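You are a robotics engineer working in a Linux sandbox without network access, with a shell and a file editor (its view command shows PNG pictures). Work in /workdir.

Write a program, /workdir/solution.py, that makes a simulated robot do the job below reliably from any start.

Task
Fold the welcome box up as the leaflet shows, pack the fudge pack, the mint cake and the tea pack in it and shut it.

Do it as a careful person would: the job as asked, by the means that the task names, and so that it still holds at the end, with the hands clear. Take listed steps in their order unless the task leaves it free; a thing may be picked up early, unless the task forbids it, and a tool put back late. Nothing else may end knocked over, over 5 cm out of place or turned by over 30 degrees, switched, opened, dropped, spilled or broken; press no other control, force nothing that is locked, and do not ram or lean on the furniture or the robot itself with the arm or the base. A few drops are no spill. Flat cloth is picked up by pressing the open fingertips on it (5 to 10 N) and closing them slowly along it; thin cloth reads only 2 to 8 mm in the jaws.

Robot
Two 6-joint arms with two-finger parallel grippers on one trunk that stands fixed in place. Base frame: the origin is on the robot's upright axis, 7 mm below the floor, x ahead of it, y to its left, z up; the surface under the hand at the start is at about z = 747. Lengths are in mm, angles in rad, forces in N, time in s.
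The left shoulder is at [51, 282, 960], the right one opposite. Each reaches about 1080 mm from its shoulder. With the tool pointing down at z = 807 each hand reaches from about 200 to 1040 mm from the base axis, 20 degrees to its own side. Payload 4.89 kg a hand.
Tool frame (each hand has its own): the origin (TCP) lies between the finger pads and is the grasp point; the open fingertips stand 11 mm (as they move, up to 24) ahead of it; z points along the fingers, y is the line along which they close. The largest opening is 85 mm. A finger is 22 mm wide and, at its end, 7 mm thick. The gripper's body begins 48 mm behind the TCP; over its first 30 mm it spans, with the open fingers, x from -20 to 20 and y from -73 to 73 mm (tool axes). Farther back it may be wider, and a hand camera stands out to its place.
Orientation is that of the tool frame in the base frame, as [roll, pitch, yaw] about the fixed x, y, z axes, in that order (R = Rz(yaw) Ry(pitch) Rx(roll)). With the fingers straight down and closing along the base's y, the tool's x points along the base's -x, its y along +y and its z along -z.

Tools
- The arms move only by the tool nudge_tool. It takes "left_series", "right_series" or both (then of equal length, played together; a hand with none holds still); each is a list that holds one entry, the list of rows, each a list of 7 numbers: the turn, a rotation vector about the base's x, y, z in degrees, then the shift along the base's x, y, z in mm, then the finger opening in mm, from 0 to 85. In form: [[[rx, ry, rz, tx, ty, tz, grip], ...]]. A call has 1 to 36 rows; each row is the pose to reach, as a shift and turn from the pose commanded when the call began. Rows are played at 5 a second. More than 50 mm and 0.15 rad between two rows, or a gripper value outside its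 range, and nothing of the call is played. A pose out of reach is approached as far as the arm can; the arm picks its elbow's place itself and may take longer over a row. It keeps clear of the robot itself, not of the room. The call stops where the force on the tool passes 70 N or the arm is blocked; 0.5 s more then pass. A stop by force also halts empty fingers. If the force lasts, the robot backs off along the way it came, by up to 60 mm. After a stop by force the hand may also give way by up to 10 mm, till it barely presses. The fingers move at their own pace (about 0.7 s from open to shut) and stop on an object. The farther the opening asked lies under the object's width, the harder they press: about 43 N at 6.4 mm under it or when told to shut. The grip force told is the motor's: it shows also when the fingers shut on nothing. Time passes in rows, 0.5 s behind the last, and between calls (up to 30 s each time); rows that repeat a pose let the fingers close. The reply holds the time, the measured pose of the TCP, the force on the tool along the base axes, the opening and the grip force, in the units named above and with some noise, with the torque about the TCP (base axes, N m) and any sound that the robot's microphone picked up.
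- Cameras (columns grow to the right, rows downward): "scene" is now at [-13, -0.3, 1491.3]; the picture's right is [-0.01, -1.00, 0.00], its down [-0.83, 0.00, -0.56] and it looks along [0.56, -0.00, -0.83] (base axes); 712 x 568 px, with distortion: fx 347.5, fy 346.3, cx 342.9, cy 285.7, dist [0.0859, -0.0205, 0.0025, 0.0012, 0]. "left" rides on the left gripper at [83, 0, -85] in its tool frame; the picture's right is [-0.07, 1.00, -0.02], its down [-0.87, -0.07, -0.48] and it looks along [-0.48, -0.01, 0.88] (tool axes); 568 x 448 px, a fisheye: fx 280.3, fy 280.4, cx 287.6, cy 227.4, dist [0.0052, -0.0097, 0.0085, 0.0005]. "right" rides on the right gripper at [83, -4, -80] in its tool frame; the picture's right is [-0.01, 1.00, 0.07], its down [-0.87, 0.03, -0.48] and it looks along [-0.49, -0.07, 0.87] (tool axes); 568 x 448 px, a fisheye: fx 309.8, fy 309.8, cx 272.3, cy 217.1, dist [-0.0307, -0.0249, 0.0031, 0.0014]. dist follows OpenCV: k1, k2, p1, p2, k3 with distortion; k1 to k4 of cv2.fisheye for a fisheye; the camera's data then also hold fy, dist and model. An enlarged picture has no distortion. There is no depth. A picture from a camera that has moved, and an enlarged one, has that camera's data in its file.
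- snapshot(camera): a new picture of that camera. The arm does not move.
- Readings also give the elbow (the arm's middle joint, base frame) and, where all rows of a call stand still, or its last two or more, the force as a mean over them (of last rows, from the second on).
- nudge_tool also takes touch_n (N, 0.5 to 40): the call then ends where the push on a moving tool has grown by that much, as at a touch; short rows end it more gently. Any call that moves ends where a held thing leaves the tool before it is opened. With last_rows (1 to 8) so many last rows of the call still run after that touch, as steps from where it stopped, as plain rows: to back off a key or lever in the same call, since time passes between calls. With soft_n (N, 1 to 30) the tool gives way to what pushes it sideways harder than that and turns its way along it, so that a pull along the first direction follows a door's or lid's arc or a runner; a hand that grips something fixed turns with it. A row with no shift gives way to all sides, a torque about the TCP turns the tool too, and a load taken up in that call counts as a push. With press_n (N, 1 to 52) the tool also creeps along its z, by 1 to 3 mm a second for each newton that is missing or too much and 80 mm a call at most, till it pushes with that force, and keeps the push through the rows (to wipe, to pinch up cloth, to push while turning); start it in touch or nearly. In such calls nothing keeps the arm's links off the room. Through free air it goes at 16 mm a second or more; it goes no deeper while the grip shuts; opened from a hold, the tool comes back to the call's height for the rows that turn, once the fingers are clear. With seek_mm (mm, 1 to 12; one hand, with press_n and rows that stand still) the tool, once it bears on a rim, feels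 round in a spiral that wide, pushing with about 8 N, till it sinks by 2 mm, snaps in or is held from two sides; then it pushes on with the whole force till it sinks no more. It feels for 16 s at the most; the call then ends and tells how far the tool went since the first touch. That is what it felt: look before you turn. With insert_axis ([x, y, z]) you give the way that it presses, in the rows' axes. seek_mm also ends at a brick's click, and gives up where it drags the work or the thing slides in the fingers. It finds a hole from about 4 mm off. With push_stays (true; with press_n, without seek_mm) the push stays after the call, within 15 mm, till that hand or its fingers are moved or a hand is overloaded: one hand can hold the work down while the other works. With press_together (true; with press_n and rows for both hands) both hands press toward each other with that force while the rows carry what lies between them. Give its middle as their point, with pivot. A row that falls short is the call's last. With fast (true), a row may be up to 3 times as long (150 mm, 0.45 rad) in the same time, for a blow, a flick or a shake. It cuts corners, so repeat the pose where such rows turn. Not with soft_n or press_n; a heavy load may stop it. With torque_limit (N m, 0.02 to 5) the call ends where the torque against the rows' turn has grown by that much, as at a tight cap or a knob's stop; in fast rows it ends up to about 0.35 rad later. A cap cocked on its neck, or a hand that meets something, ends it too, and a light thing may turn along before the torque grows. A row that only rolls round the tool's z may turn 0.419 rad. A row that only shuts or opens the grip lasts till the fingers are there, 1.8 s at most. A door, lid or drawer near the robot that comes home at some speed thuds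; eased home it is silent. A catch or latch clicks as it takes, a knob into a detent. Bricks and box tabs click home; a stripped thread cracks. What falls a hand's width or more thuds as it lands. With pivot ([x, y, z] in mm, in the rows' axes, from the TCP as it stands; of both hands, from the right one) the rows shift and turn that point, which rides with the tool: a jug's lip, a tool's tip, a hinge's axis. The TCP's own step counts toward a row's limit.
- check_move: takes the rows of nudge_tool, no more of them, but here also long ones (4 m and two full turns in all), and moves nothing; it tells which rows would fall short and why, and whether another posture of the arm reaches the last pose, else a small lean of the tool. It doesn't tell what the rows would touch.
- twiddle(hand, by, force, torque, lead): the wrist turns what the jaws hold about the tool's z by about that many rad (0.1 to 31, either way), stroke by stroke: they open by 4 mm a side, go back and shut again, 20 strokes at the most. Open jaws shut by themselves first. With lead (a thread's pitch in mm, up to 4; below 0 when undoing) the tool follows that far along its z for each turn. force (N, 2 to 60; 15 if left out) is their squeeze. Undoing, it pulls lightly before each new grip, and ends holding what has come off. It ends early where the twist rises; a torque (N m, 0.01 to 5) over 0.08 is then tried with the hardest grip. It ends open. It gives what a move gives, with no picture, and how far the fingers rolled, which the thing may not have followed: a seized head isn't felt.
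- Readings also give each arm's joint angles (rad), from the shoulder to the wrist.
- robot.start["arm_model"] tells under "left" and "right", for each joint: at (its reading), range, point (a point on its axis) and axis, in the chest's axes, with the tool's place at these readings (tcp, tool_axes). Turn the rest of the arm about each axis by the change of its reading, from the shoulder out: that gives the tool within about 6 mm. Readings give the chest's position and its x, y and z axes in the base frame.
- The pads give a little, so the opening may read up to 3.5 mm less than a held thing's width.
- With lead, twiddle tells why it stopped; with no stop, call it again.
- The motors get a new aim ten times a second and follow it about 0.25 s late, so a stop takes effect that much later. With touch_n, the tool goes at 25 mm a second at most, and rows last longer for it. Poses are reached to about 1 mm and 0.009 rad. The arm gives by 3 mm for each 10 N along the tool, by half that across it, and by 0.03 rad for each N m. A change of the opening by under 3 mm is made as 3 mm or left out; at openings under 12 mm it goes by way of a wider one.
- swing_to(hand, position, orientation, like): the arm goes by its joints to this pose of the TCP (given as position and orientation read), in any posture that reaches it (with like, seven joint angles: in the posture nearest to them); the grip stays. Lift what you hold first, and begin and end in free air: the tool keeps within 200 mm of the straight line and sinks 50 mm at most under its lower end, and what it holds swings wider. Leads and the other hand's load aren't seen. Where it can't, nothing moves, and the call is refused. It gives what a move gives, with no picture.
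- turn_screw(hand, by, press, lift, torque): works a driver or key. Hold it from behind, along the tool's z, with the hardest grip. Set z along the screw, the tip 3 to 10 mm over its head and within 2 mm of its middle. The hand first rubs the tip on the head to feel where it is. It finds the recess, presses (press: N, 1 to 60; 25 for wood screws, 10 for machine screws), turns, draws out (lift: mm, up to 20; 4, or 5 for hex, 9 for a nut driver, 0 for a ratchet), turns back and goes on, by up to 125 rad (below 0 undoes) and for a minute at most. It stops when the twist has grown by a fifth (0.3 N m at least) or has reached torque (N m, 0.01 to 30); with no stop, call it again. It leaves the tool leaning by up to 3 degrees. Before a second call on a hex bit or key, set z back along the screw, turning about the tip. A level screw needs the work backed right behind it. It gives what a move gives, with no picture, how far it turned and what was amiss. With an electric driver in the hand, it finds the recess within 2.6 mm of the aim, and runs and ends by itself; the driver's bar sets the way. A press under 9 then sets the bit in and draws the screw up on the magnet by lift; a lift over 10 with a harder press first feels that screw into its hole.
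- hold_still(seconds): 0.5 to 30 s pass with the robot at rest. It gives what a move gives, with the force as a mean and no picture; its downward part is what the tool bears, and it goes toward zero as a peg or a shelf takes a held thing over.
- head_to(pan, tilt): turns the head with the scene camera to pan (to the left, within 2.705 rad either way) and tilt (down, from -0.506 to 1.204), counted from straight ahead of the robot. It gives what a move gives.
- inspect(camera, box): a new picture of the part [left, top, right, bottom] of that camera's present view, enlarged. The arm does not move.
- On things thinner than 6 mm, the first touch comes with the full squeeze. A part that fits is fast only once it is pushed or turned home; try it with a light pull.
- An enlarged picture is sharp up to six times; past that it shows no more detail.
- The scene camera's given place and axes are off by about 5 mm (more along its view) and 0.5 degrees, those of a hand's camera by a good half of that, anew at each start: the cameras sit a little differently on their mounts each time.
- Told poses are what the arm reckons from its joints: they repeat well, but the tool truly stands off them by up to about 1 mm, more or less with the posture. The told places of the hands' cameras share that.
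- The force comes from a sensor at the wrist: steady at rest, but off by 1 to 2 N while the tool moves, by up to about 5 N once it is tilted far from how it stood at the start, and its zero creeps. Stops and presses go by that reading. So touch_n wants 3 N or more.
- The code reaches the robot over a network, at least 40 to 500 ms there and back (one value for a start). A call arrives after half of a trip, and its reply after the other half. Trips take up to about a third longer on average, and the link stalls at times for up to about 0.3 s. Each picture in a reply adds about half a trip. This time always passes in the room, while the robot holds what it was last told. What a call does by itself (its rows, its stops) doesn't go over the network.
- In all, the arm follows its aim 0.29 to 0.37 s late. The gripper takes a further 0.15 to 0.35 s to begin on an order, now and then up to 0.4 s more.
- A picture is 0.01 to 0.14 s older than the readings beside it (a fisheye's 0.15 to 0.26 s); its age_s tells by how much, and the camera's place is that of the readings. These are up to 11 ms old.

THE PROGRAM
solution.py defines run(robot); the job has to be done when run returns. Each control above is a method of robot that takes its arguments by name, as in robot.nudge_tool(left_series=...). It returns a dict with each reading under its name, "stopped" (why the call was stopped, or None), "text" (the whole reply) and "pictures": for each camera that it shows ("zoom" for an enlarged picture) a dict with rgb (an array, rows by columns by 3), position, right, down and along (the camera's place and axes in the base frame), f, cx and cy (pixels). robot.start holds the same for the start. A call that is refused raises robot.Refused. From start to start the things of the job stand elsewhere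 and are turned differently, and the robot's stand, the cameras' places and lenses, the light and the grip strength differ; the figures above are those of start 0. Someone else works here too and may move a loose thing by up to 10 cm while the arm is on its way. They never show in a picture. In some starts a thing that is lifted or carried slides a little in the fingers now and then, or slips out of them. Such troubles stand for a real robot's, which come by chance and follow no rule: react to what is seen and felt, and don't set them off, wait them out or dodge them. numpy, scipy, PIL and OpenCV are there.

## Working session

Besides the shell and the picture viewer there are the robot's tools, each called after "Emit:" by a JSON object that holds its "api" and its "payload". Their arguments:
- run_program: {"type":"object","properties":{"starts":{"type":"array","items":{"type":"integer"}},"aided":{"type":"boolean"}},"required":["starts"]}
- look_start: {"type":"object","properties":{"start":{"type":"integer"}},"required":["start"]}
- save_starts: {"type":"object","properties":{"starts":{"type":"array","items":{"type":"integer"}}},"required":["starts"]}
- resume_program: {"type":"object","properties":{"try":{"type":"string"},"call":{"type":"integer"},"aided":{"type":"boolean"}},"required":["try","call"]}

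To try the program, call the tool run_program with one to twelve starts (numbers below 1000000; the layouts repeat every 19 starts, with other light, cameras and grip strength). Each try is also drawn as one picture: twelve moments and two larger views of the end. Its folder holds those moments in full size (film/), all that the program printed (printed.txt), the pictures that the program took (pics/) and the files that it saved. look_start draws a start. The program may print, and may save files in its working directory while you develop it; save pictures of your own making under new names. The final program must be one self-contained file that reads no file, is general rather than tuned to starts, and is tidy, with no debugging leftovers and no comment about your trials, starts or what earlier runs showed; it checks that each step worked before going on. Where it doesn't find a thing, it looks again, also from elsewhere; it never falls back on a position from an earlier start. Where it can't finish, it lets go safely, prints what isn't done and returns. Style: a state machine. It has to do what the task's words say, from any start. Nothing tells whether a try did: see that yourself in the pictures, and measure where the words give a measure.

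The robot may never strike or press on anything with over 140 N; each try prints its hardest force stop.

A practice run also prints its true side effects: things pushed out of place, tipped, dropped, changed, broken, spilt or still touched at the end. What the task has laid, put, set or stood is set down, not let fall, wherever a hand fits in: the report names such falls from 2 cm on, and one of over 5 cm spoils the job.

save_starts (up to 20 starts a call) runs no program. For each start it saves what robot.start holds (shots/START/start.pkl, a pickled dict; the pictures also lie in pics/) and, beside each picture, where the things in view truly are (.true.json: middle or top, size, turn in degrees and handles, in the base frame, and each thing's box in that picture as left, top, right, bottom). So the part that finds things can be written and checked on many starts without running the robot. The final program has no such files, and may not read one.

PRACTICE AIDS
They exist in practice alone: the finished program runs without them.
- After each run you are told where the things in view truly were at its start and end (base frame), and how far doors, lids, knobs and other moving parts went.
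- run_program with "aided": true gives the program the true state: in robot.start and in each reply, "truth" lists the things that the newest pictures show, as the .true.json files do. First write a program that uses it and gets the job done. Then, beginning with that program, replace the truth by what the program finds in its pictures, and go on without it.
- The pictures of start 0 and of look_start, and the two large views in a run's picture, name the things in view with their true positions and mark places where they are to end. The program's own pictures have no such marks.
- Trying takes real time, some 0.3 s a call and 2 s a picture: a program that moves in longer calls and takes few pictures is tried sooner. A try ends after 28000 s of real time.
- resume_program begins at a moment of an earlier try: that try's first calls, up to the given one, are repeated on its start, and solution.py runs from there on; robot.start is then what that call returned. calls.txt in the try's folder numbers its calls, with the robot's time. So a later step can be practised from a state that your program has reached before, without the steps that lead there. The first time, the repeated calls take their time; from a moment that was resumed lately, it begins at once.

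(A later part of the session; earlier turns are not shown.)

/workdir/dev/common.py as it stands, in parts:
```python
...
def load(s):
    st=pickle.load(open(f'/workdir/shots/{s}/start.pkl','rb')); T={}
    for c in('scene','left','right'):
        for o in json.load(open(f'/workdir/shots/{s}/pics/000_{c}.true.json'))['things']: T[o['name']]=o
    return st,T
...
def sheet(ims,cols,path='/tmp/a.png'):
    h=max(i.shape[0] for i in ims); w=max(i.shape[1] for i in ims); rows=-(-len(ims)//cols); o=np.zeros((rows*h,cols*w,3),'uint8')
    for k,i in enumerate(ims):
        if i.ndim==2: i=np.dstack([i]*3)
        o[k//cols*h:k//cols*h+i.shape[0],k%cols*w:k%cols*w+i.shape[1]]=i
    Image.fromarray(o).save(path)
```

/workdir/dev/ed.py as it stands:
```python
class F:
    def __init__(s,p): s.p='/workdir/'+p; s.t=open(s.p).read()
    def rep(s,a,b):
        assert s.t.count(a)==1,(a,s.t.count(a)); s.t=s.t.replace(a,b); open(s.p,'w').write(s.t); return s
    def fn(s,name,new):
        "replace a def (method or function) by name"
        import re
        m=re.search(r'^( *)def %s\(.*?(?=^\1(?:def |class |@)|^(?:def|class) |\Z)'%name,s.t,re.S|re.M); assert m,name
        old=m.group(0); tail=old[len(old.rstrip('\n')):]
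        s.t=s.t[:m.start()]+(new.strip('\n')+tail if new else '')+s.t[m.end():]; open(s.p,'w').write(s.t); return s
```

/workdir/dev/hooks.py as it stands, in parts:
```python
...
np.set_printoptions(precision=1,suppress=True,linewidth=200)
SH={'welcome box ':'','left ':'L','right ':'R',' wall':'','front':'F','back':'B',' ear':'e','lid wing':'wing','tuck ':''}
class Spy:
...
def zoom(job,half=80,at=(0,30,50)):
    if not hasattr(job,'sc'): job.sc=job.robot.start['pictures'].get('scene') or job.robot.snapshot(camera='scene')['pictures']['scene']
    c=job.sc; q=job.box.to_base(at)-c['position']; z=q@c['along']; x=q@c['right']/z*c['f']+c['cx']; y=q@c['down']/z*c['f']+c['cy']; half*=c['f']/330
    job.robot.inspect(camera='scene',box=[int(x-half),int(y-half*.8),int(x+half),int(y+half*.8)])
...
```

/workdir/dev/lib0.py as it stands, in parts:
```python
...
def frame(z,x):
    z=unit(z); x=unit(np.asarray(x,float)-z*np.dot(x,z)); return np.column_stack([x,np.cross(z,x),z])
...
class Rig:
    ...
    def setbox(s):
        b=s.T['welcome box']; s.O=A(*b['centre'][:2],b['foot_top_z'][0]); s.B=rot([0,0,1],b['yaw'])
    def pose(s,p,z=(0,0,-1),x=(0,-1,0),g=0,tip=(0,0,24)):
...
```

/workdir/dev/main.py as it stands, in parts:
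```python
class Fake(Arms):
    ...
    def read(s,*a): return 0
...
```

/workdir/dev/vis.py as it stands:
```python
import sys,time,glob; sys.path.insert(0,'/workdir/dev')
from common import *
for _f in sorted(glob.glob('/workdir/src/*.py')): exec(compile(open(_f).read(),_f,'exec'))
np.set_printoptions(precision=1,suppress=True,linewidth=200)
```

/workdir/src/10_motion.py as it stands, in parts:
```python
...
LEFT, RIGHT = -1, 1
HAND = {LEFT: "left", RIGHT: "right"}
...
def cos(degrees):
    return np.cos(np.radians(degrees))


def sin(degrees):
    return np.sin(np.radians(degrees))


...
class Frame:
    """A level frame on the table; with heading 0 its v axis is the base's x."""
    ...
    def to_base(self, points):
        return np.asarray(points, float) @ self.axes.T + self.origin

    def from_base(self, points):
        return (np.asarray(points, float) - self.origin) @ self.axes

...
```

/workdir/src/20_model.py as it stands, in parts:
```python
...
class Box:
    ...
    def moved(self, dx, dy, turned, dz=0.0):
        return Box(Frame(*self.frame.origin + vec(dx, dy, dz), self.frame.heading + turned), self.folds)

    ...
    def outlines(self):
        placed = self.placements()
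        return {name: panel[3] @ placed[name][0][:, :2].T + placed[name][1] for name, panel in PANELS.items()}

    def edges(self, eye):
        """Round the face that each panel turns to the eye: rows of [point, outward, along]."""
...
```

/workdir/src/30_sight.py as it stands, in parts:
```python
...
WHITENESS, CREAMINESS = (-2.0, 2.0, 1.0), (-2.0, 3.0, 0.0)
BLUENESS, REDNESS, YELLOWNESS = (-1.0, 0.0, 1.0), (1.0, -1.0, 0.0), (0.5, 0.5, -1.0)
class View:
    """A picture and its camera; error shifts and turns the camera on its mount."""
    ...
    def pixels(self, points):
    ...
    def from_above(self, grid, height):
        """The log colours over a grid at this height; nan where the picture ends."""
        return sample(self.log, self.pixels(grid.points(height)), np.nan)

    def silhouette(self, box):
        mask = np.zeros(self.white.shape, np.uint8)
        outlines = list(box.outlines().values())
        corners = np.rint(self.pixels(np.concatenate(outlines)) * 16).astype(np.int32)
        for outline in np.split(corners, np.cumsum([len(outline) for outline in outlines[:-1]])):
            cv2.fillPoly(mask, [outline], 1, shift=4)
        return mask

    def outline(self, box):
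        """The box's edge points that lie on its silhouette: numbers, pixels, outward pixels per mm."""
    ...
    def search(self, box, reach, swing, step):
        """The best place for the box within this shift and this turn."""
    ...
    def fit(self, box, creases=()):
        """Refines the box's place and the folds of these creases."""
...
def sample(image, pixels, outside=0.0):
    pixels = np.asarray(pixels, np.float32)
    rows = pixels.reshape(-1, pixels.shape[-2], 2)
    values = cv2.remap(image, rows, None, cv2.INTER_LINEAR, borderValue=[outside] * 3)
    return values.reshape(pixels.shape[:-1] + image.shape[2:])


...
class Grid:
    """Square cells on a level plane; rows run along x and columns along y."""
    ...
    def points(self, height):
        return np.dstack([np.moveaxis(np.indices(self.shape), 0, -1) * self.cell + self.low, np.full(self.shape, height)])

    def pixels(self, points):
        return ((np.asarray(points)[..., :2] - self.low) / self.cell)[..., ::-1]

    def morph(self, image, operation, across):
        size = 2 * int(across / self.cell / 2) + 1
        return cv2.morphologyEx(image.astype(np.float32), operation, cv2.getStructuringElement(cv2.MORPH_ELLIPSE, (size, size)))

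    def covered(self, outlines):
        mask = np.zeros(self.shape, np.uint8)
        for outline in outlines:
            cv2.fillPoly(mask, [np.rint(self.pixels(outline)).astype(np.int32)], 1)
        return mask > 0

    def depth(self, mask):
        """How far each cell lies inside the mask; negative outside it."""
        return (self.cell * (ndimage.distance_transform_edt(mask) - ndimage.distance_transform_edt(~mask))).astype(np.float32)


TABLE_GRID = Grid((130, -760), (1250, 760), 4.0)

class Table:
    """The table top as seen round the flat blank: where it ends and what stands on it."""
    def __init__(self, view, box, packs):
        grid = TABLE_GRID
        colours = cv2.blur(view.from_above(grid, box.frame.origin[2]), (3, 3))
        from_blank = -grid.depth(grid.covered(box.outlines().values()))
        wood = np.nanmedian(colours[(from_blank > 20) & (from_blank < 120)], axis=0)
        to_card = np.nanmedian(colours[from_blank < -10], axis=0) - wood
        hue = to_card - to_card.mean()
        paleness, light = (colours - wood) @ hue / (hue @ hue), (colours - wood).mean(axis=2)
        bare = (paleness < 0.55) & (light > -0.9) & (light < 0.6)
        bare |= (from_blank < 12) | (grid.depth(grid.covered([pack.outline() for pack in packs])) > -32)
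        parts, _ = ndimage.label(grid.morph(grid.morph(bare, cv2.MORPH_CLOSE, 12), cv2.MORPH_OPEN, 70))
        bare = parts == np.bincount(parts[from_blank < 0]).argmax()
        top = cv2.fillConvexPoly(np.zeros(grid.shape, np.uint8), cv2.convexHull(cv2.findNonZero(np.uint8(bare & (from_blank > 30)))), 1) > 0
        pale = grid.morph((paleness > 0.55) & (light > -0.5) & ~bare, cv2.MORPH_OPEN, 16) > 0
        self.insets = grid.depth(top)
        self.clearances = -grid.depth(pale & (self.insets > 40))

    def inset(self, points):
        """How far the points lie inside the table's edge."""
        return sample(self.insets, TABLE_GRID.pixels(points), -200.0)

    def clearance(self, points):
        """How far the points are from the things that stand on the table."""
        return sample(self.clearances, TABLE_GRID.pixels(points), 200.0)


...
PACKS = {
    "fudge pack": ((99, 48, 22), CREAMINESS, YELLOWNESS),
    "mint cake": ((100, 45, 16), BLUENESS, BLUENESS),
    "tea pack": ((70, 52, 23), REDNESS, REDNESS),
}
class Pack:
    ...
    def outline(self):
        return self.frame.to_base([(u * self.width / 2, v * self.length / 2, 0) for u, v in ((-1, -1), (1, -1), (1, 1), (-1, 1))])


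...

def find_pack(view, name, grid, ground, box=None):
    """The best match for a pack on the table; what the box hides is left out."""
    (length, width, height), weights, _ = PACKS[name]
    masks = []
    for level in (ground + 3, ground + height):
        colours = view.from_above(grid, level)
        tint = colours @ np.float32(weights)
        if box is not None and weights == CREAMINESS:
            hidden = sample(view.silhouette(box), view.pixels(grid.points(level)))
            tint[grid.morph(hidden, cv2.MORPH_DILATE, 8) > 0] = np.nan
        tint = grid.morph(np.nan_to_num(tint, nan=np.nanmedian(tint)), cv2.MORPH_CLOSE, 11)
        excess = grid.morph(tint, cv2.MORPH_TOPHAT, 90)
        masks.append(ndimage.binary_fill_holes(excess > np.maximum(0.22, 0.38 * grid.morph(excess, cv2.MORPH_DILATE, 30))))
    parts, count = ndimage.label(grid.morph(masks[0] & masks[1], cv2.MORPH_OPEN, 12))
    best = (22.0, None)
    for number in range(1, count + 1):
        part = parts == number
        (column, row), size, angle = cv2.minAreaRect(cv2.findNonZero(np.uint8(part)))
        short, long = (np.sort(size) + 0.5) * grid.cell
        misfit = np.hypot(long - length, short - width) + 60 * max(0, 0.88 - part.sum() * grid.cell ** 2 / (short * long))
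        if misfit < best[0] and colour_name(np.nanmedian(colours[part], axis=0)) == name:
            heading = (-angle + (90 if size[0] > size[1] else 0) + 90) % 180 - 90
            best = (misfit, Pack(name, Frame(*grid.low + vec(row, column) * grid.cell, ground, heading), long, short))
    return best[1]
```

View /tmp/a.png

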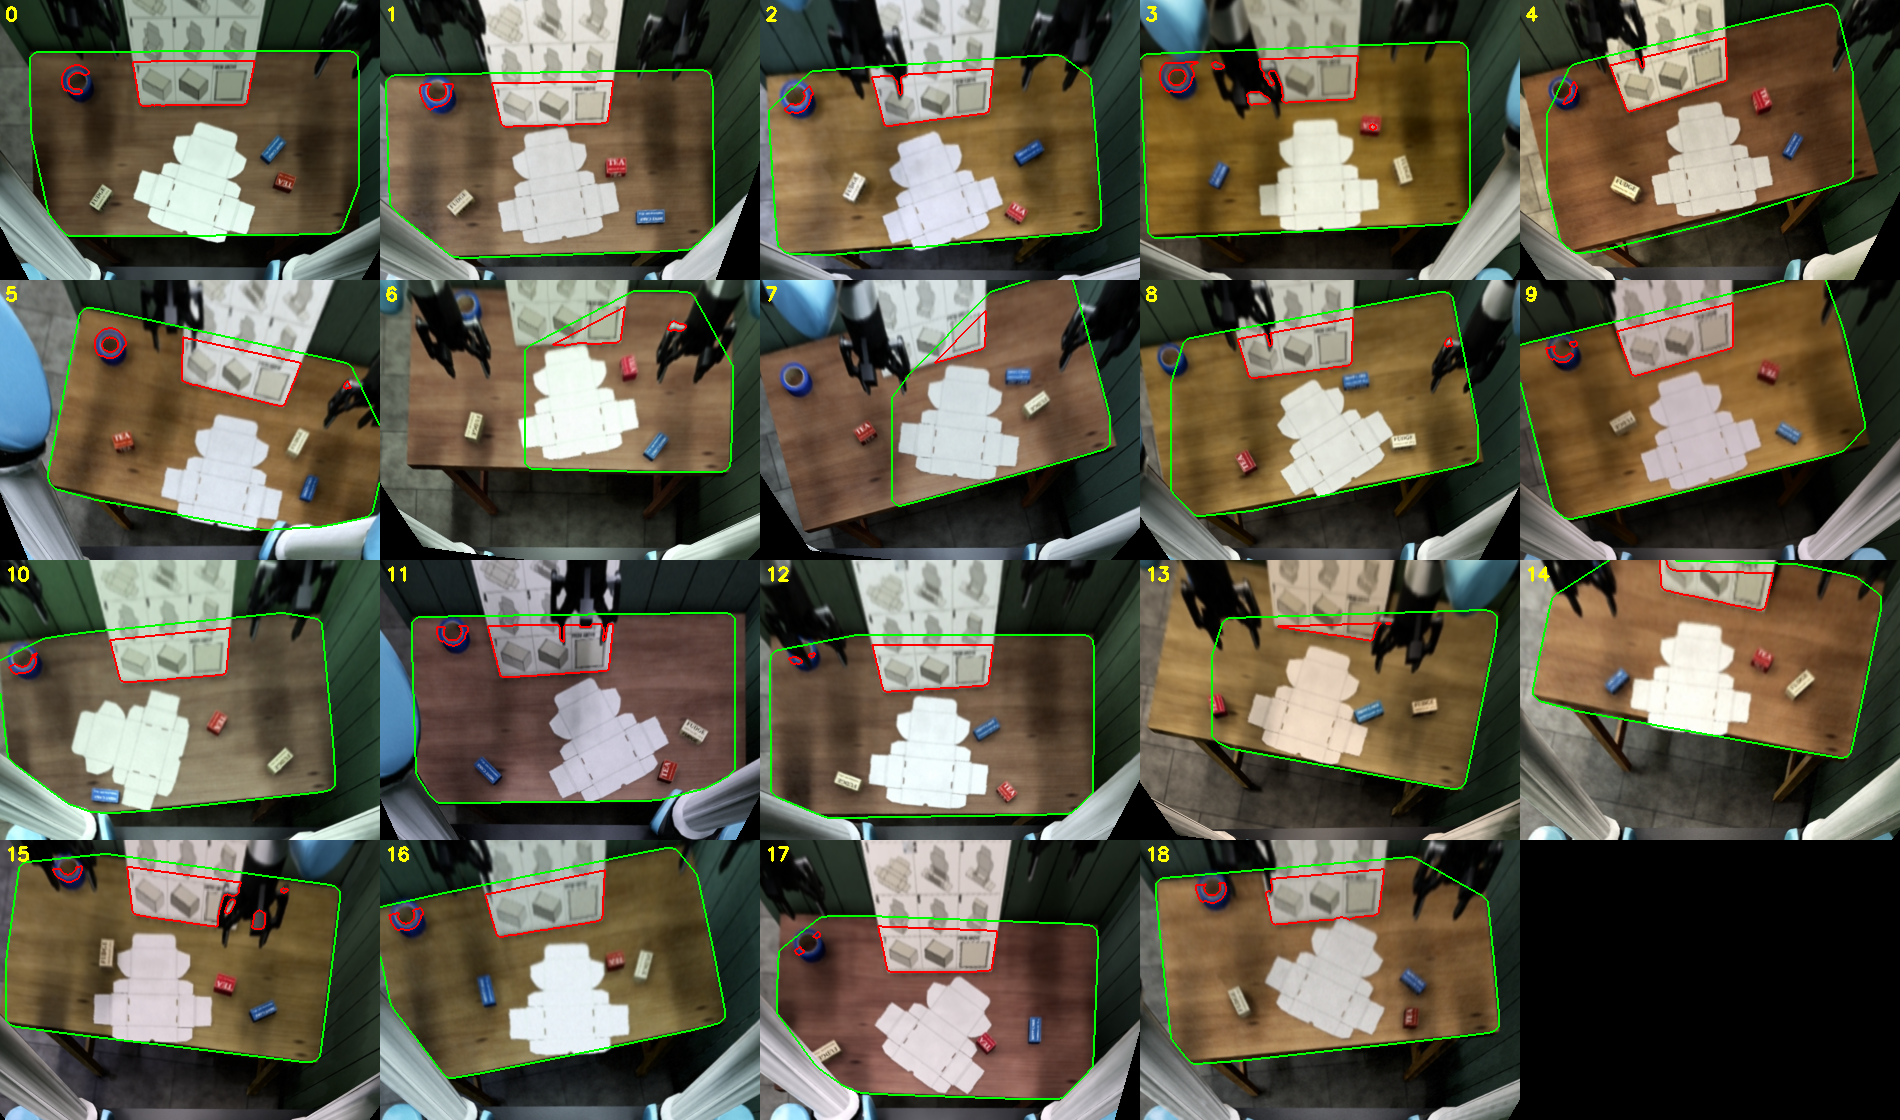

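```bash
cd /workdir && python3 - <<'E'
import sys; sys.path.insert(0,'dev')
from ed import F
f=F('src/30_sight.py')
a=f.t.index("        wood = np.nanmedian(colours[(from_blank > 20)"); b=f.t.index("    def inset(self")
f.rep(f.t[a:b],'''        colours -= np.nanmedian(colours[(from_blank > 20) & (from_blank < 120)], axis=0)
        light = colours.mean(axis=2)
        hues = colours - light[..., None]
        oddness = np.linalg.norm(hues, axis=2) / np.linalg.norm(np.nanmedian(hues[from_blank < -10], axis=0))
        loose = (from_blank < 12) | (grid.depth(grid.covered([pack.outline() for pack in packs])) > -35)
        bare = grid.morph(grid.morph(loose | ((oddness < 0.6) & (light > -0.9)), cv2.MORPH_CLOSE, 12), cv2.MORPH_OPEN, 70) > 0
        hull = cv2.convexHull(cv2.findNonZero(np.uint8(bare & (from_blank > 30) & ~loose)))
        self.insets = grid.depth(cv2.fillConvexPoly(np.zeros(grid.shape, np.uint8), hull, 1) > 0)
        standing = grid.morph((oddness > 0.6 - 0.5 * np.minimum(light, 0)) & ~loose, cv2.MORPH_OPEN, 16) > 0
        self.clearances = -grid.depth((standing & (self.insets > 45)) | (grid.points(0)[..., 0] > 1300))

''')
f.rep("(1250, 760)","(1350, 760)")
f.rep('''        if box is not None and weights == CREAMINESS:
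            hidden = sample(view.silhouette(box), view.pixels(grid.points(level)))
            tint[grid.morph(hidden, cv2.MORPH_DILATE, 8) > 0] = np.nan
        tint = grid.morph(np.nan_to_num(tint, nan=np.nanmedian(tint)), cv2.MORPH_CLOSE, 11)
''','''        if weights == CREAMINESS:
            pale = sample(view.silhouette(box), view.pixels(grid.points(level))) | (colours @ BLUENESS > 0.22)
            tint[grid.morph(pale, cv2.MORPH_DILATE, 8) > 0] = np.nan
        elif weights == BLUENESS:
            tint = np.maximum(tint, 0)
        tint = grid.morph(np.nan_to_num(tint, nan=np.nanmedian(tint)), cv2.MORPH_CLOSE, 26 if weights == REDNESS else 14)
''').rep("ground, box=None):","ground, box):")
E
cat > src/40_site.py <<'E'


def from_shoulder(side, points):
    return np.linalg.norm(np.asarray(points)[..., :2] - (60, -side * 420), axis=-1)


def wrapped(degrees, period=360):
    return (degrees + period / 2) % period - period / 2


class Site:
    """Where on the table the box is folded, and which hand leads.

    The long flat blank has to fit between the table's edge and what stands behind it.
    Once the lid is up, the box can go to where both hands reach all round it.
    """

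    def __init__(self, table, blank):
        self.table = table
        spots = np.array([(x, y, heading) for x in range(370, 720, 5) for y in range(-200, 201, 20) for heading in range(-18, 19, 3)], float)

        def effort(frame):
            return 0.01 * np.linalg.norm(spots[:, :2] - frame.origin[:2], axis=1) + 0.03 * np.abs(wrapped(spots[:, 2] - frame.heading))

        def best(scores):
            x, y, heading = spots[scores.argmax()]
            return Frame(x, y, blank.origin[2], heading)

        erect = {side: self.room_erect(spots, side) for side in HAND}
        flat = {side: self.room_flat(spots, side) + 0.15 * erect[side] - effort(blank) for side in HAND}
        self.lead = RIGHT if flat[RIGHT].max() > flat[LEFT].max() - 2 else LEFT
        self.flat = best(flat[self.lead])
        self.erect = best(erect[self.lead] - effort(self.flat))
        swept = [outline for frame in self.track(blank, self.flat) for outline in Box(frame).outlines().values()]
        worked = [frame.to_base([(-275, -150, 0), (275, -150, 0), (275, 150, 0), (-275, 150, 0)]) for frame in (self.flat, self.erect)]
        pried = self.flat.to_base([(self.lead * u, v, 0) for u, v in ((80, 220), (150, 220), (150, 285), (80, 285))])
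        self.margins = -TABLE_GRID.depth(TABLE_GRID.covered([*swept, *worked, pried]))

    @staticmethod
    def spread(spots, points):
        """Points of the box's frame in the base frame, for each of the spots [x, y, heading]."""
        (u, v), (x, y, heading) = np.array(points, float).T, spots.T[..., None]
        return np.stack([x + u * sin(heading) + v * cos(heading), y - u * cos(heading) + v * sin(heading)], -1)

    def room_flat(self, spots, lead):
        def at(*points):
            return self.spread(spots, points)

        far_end = [(side * u, v) for side in HAND for u, v in ((25, 309), (75, 308), (87, 295), (146, 226), (236, 60))]
        return np.minimum(np.hstack([
            self.table.clearance(at(*far_end)) - 16,
            self.table.inset(at((0, -143), (-150, -105), (150, -105), (-270, -10), (270, -10))) - 8,
            0.3 * (830 - from_shoulder(lead, at((lead * 150, 225)))),
            0.3 * (from_shoulder(-lead, at((-lead * 255, -160))) - 265)]).min(axis=1), 10)

    def room_erect(self, spots, lead):
        def at(*points):
            return self.spread(spots, points)

        return np.minimum(0.3 * np.hstack([
            self.table.clearance(at(*[(u, v) for u in (-200, -100, 0, 100, 200) for v in (60, 150)])) - 25,
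            self.table.inset(at((0, -100), (-270, -20), (270, -20))) - 20,
            830 - from_shoulder(lead, at((lead * 150, 225))),
            at((-88, -307), (88, -307))[..., 0] - 190,
            *[from_shoulder(side, at((side * 361, -112), (side * 88, -307))) - (290, 330) for side in HAND]]).min(axis=1), 10)

    def track(self, start, goal):
        """Frames that take the flat blank to the goal, clear of what stands behind it."""
        way, turned, frames = goal.origin - start.origin, wrapped(goal.heading - start.heading), []
        for share in np.linspace(0, 1, int(max(np.linalg.norm(way) / 20, abs(turned) / 5)) + 2):
            blank = Box(Frame(*start.origin + way * share, start.heading + turned * share))
            rim = blank.edges(blank.frame.origin)[:, 0]
            clear = [back for back in range(0, 100, 3) if self.table.clearance(rim - (back, 0, 0)).min() > 12]
            frames.append(blank.moved(-clear[0] if clear and 0 < share < 1 else 0, 0, 0).frame)
        return frames

    def is_in_the_way(self, pack):
        return sample(self.margins, TABLE_GRID.pixels([*pack.outline(), pack.frame.origin])).min() < 8

    def place_aside(self, pack, side, others):
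        """The nearest spot out of the way where this hand can pick the pack up again."""
        spots = TABLE_GRID.points(pack.frame.origin[2])
        reach = from_shoulder(side, spots)
        room = np.min([self.margins - 68, self.table.insets - 95, self.table.clearances - 130, reach - 380, 800 - reach,
                       500 - np.abs(spots[..., 1]), side * self.erect.from_base(spots)[..., 0] - 250,
                       *[np.linalg.norm(spots - other.frame.origin, axis=2) - 125 for other in others]], axis=0)
        score = np.minimum(room, 0) - 0.05 * np.linalg.norm(spots - pack.frame.origin, axis=2)
        return Frame(*spots.reshape(-1, 3)[score.argmax()], self.erect.heading)
E
cat > /tmp/t.py <<'E'
exec(open('/workdir/dev/vis.py').read())
ims=[]
for s in range(int(sys.argv[1]),int(sys.argv[2])):
    st,T=load(s); v=View(st['pictures']['scene']); b=T['welcome box']; z=b['foot_top_z'][0]
    box=v.search(Box(Frame(540,0,z,0)),300,180,14); box=v.fit(v.search(box,16,6,5))
    packs={n:find_pack(v,n,Grid((200,-640),(1050,640),2.5),z,box) for n in PACKS}; t2=time.time(); ps=[p for p in packs.values() if p]
    tb=Table(v,box,ps); S=Site(tb,box.frame); sp=lambda f:np.array([[*f.origin[:2],f.heading]])
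    off=(box.frame.origin-b['centre'])[:2]
    print(s,*['--' if p is None else '%.0f'%np.linalg.norm(p.frame.origin[:2]-T[n]['centre'][:2]-off) for n,p in packs.items()],S.lead,sp(S.flat)[0].astype(int),S.room_flat(sp(S.flat),S.lead),sp(S.erect)[0].astype(int),S.room_erect(sp(S.erect),S.lead))
    o=np.nan_to_num(np.exp(v.from_above(TABLE_GRID,z))-10).clip(0,255).astype('uint8')
    def draw(P,c): cv2.polylines(o,[TABLE_GRID.pixels(P).astype('int32')],1,c)
    for P in Box(S.flat).outlines().values(): draw(P,(255,0,255))
    draw(Box(S.erect).outlines()['floor'],(0,0,255))
    for p in ps:
        if S.is_in_the_way(p):
            a=p.frame.origin; p.frame=S.place_aside(p,1 if S.erect.from_base(a)[0]>0 else -1,[q for q in ps if q is not p]); draw(p.outline(),(255,255,0)); draw([a,p.frame.origin],(255,255,0))
    o[np.abs(tb.insets)<5]=(0,255,0); o[np.abs(tb.clearances)<5]=(255,0,0); o=o[::-1,::-1].copy(); cv2.putText(o,str(s),(5,20),0,.6,(255,255,0),2); ims.append(o)
sheet(ims,5)
E
python3 /tmp/t.py 19 38
```

```text
19 6 3 4 1 [480 -20   0] [10.] [535   0   0] [10.]
20 6 3 3 1 [410 -80   0] [10.] [530   0   0] [9.9]
21 11 8 5 1 [465 -20   3] [10.] [535  20   3] [10.]
22 7 7 6 1 [515  20   3] [10.] [535  20   3] [10.]
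23 6 4 5 1 [535   0   0] [10.] [535   0   0] [10.]
24 7 2 5 1 [495  20   0] [10.] [535   0   0] [10.]
25 20 3 5 1 [655 -40 -15] [10.] [655 -40 -15] [10.]
26 11 2 2 1 [580 -40  -6] [10.] [580 -40  -6] [10.]
27 6 4 4 1 [560 -20   0] [10.] [560 -20   0] [10.]
28 3 4 5 1 [570  20   0] [10.] [570  20   0] [10.]
29 1 5 3 1 [445 -40   3] [10.] [535   0   0] [10.]
30 12 6 3 1 [450 -60   0] [10.] [535 -20  -3] [10.]
31 6 2 1 1 [390 -80   0] [10.] [525   0   3] [6.9]
32 11 6 2 1 [630  40 -18] [10.] [630  40 -18] [10.]
33 8 -- 3 1 [640  60 -18] [10.] [640  60 -18] [10.]
34 4 4 3 1 [585  20  -3] [10.] [585  20  -3] [10.]
35 6 2 3 1 [535   0   0] [10.] [535   0   0] [10.]
36 15 2 2 1 [395 -80   0] [10.] [530   0   0] [8.7]
37 6 4 5 1 [600   0 -18] [10.] [600   0 -18] [10.]
```

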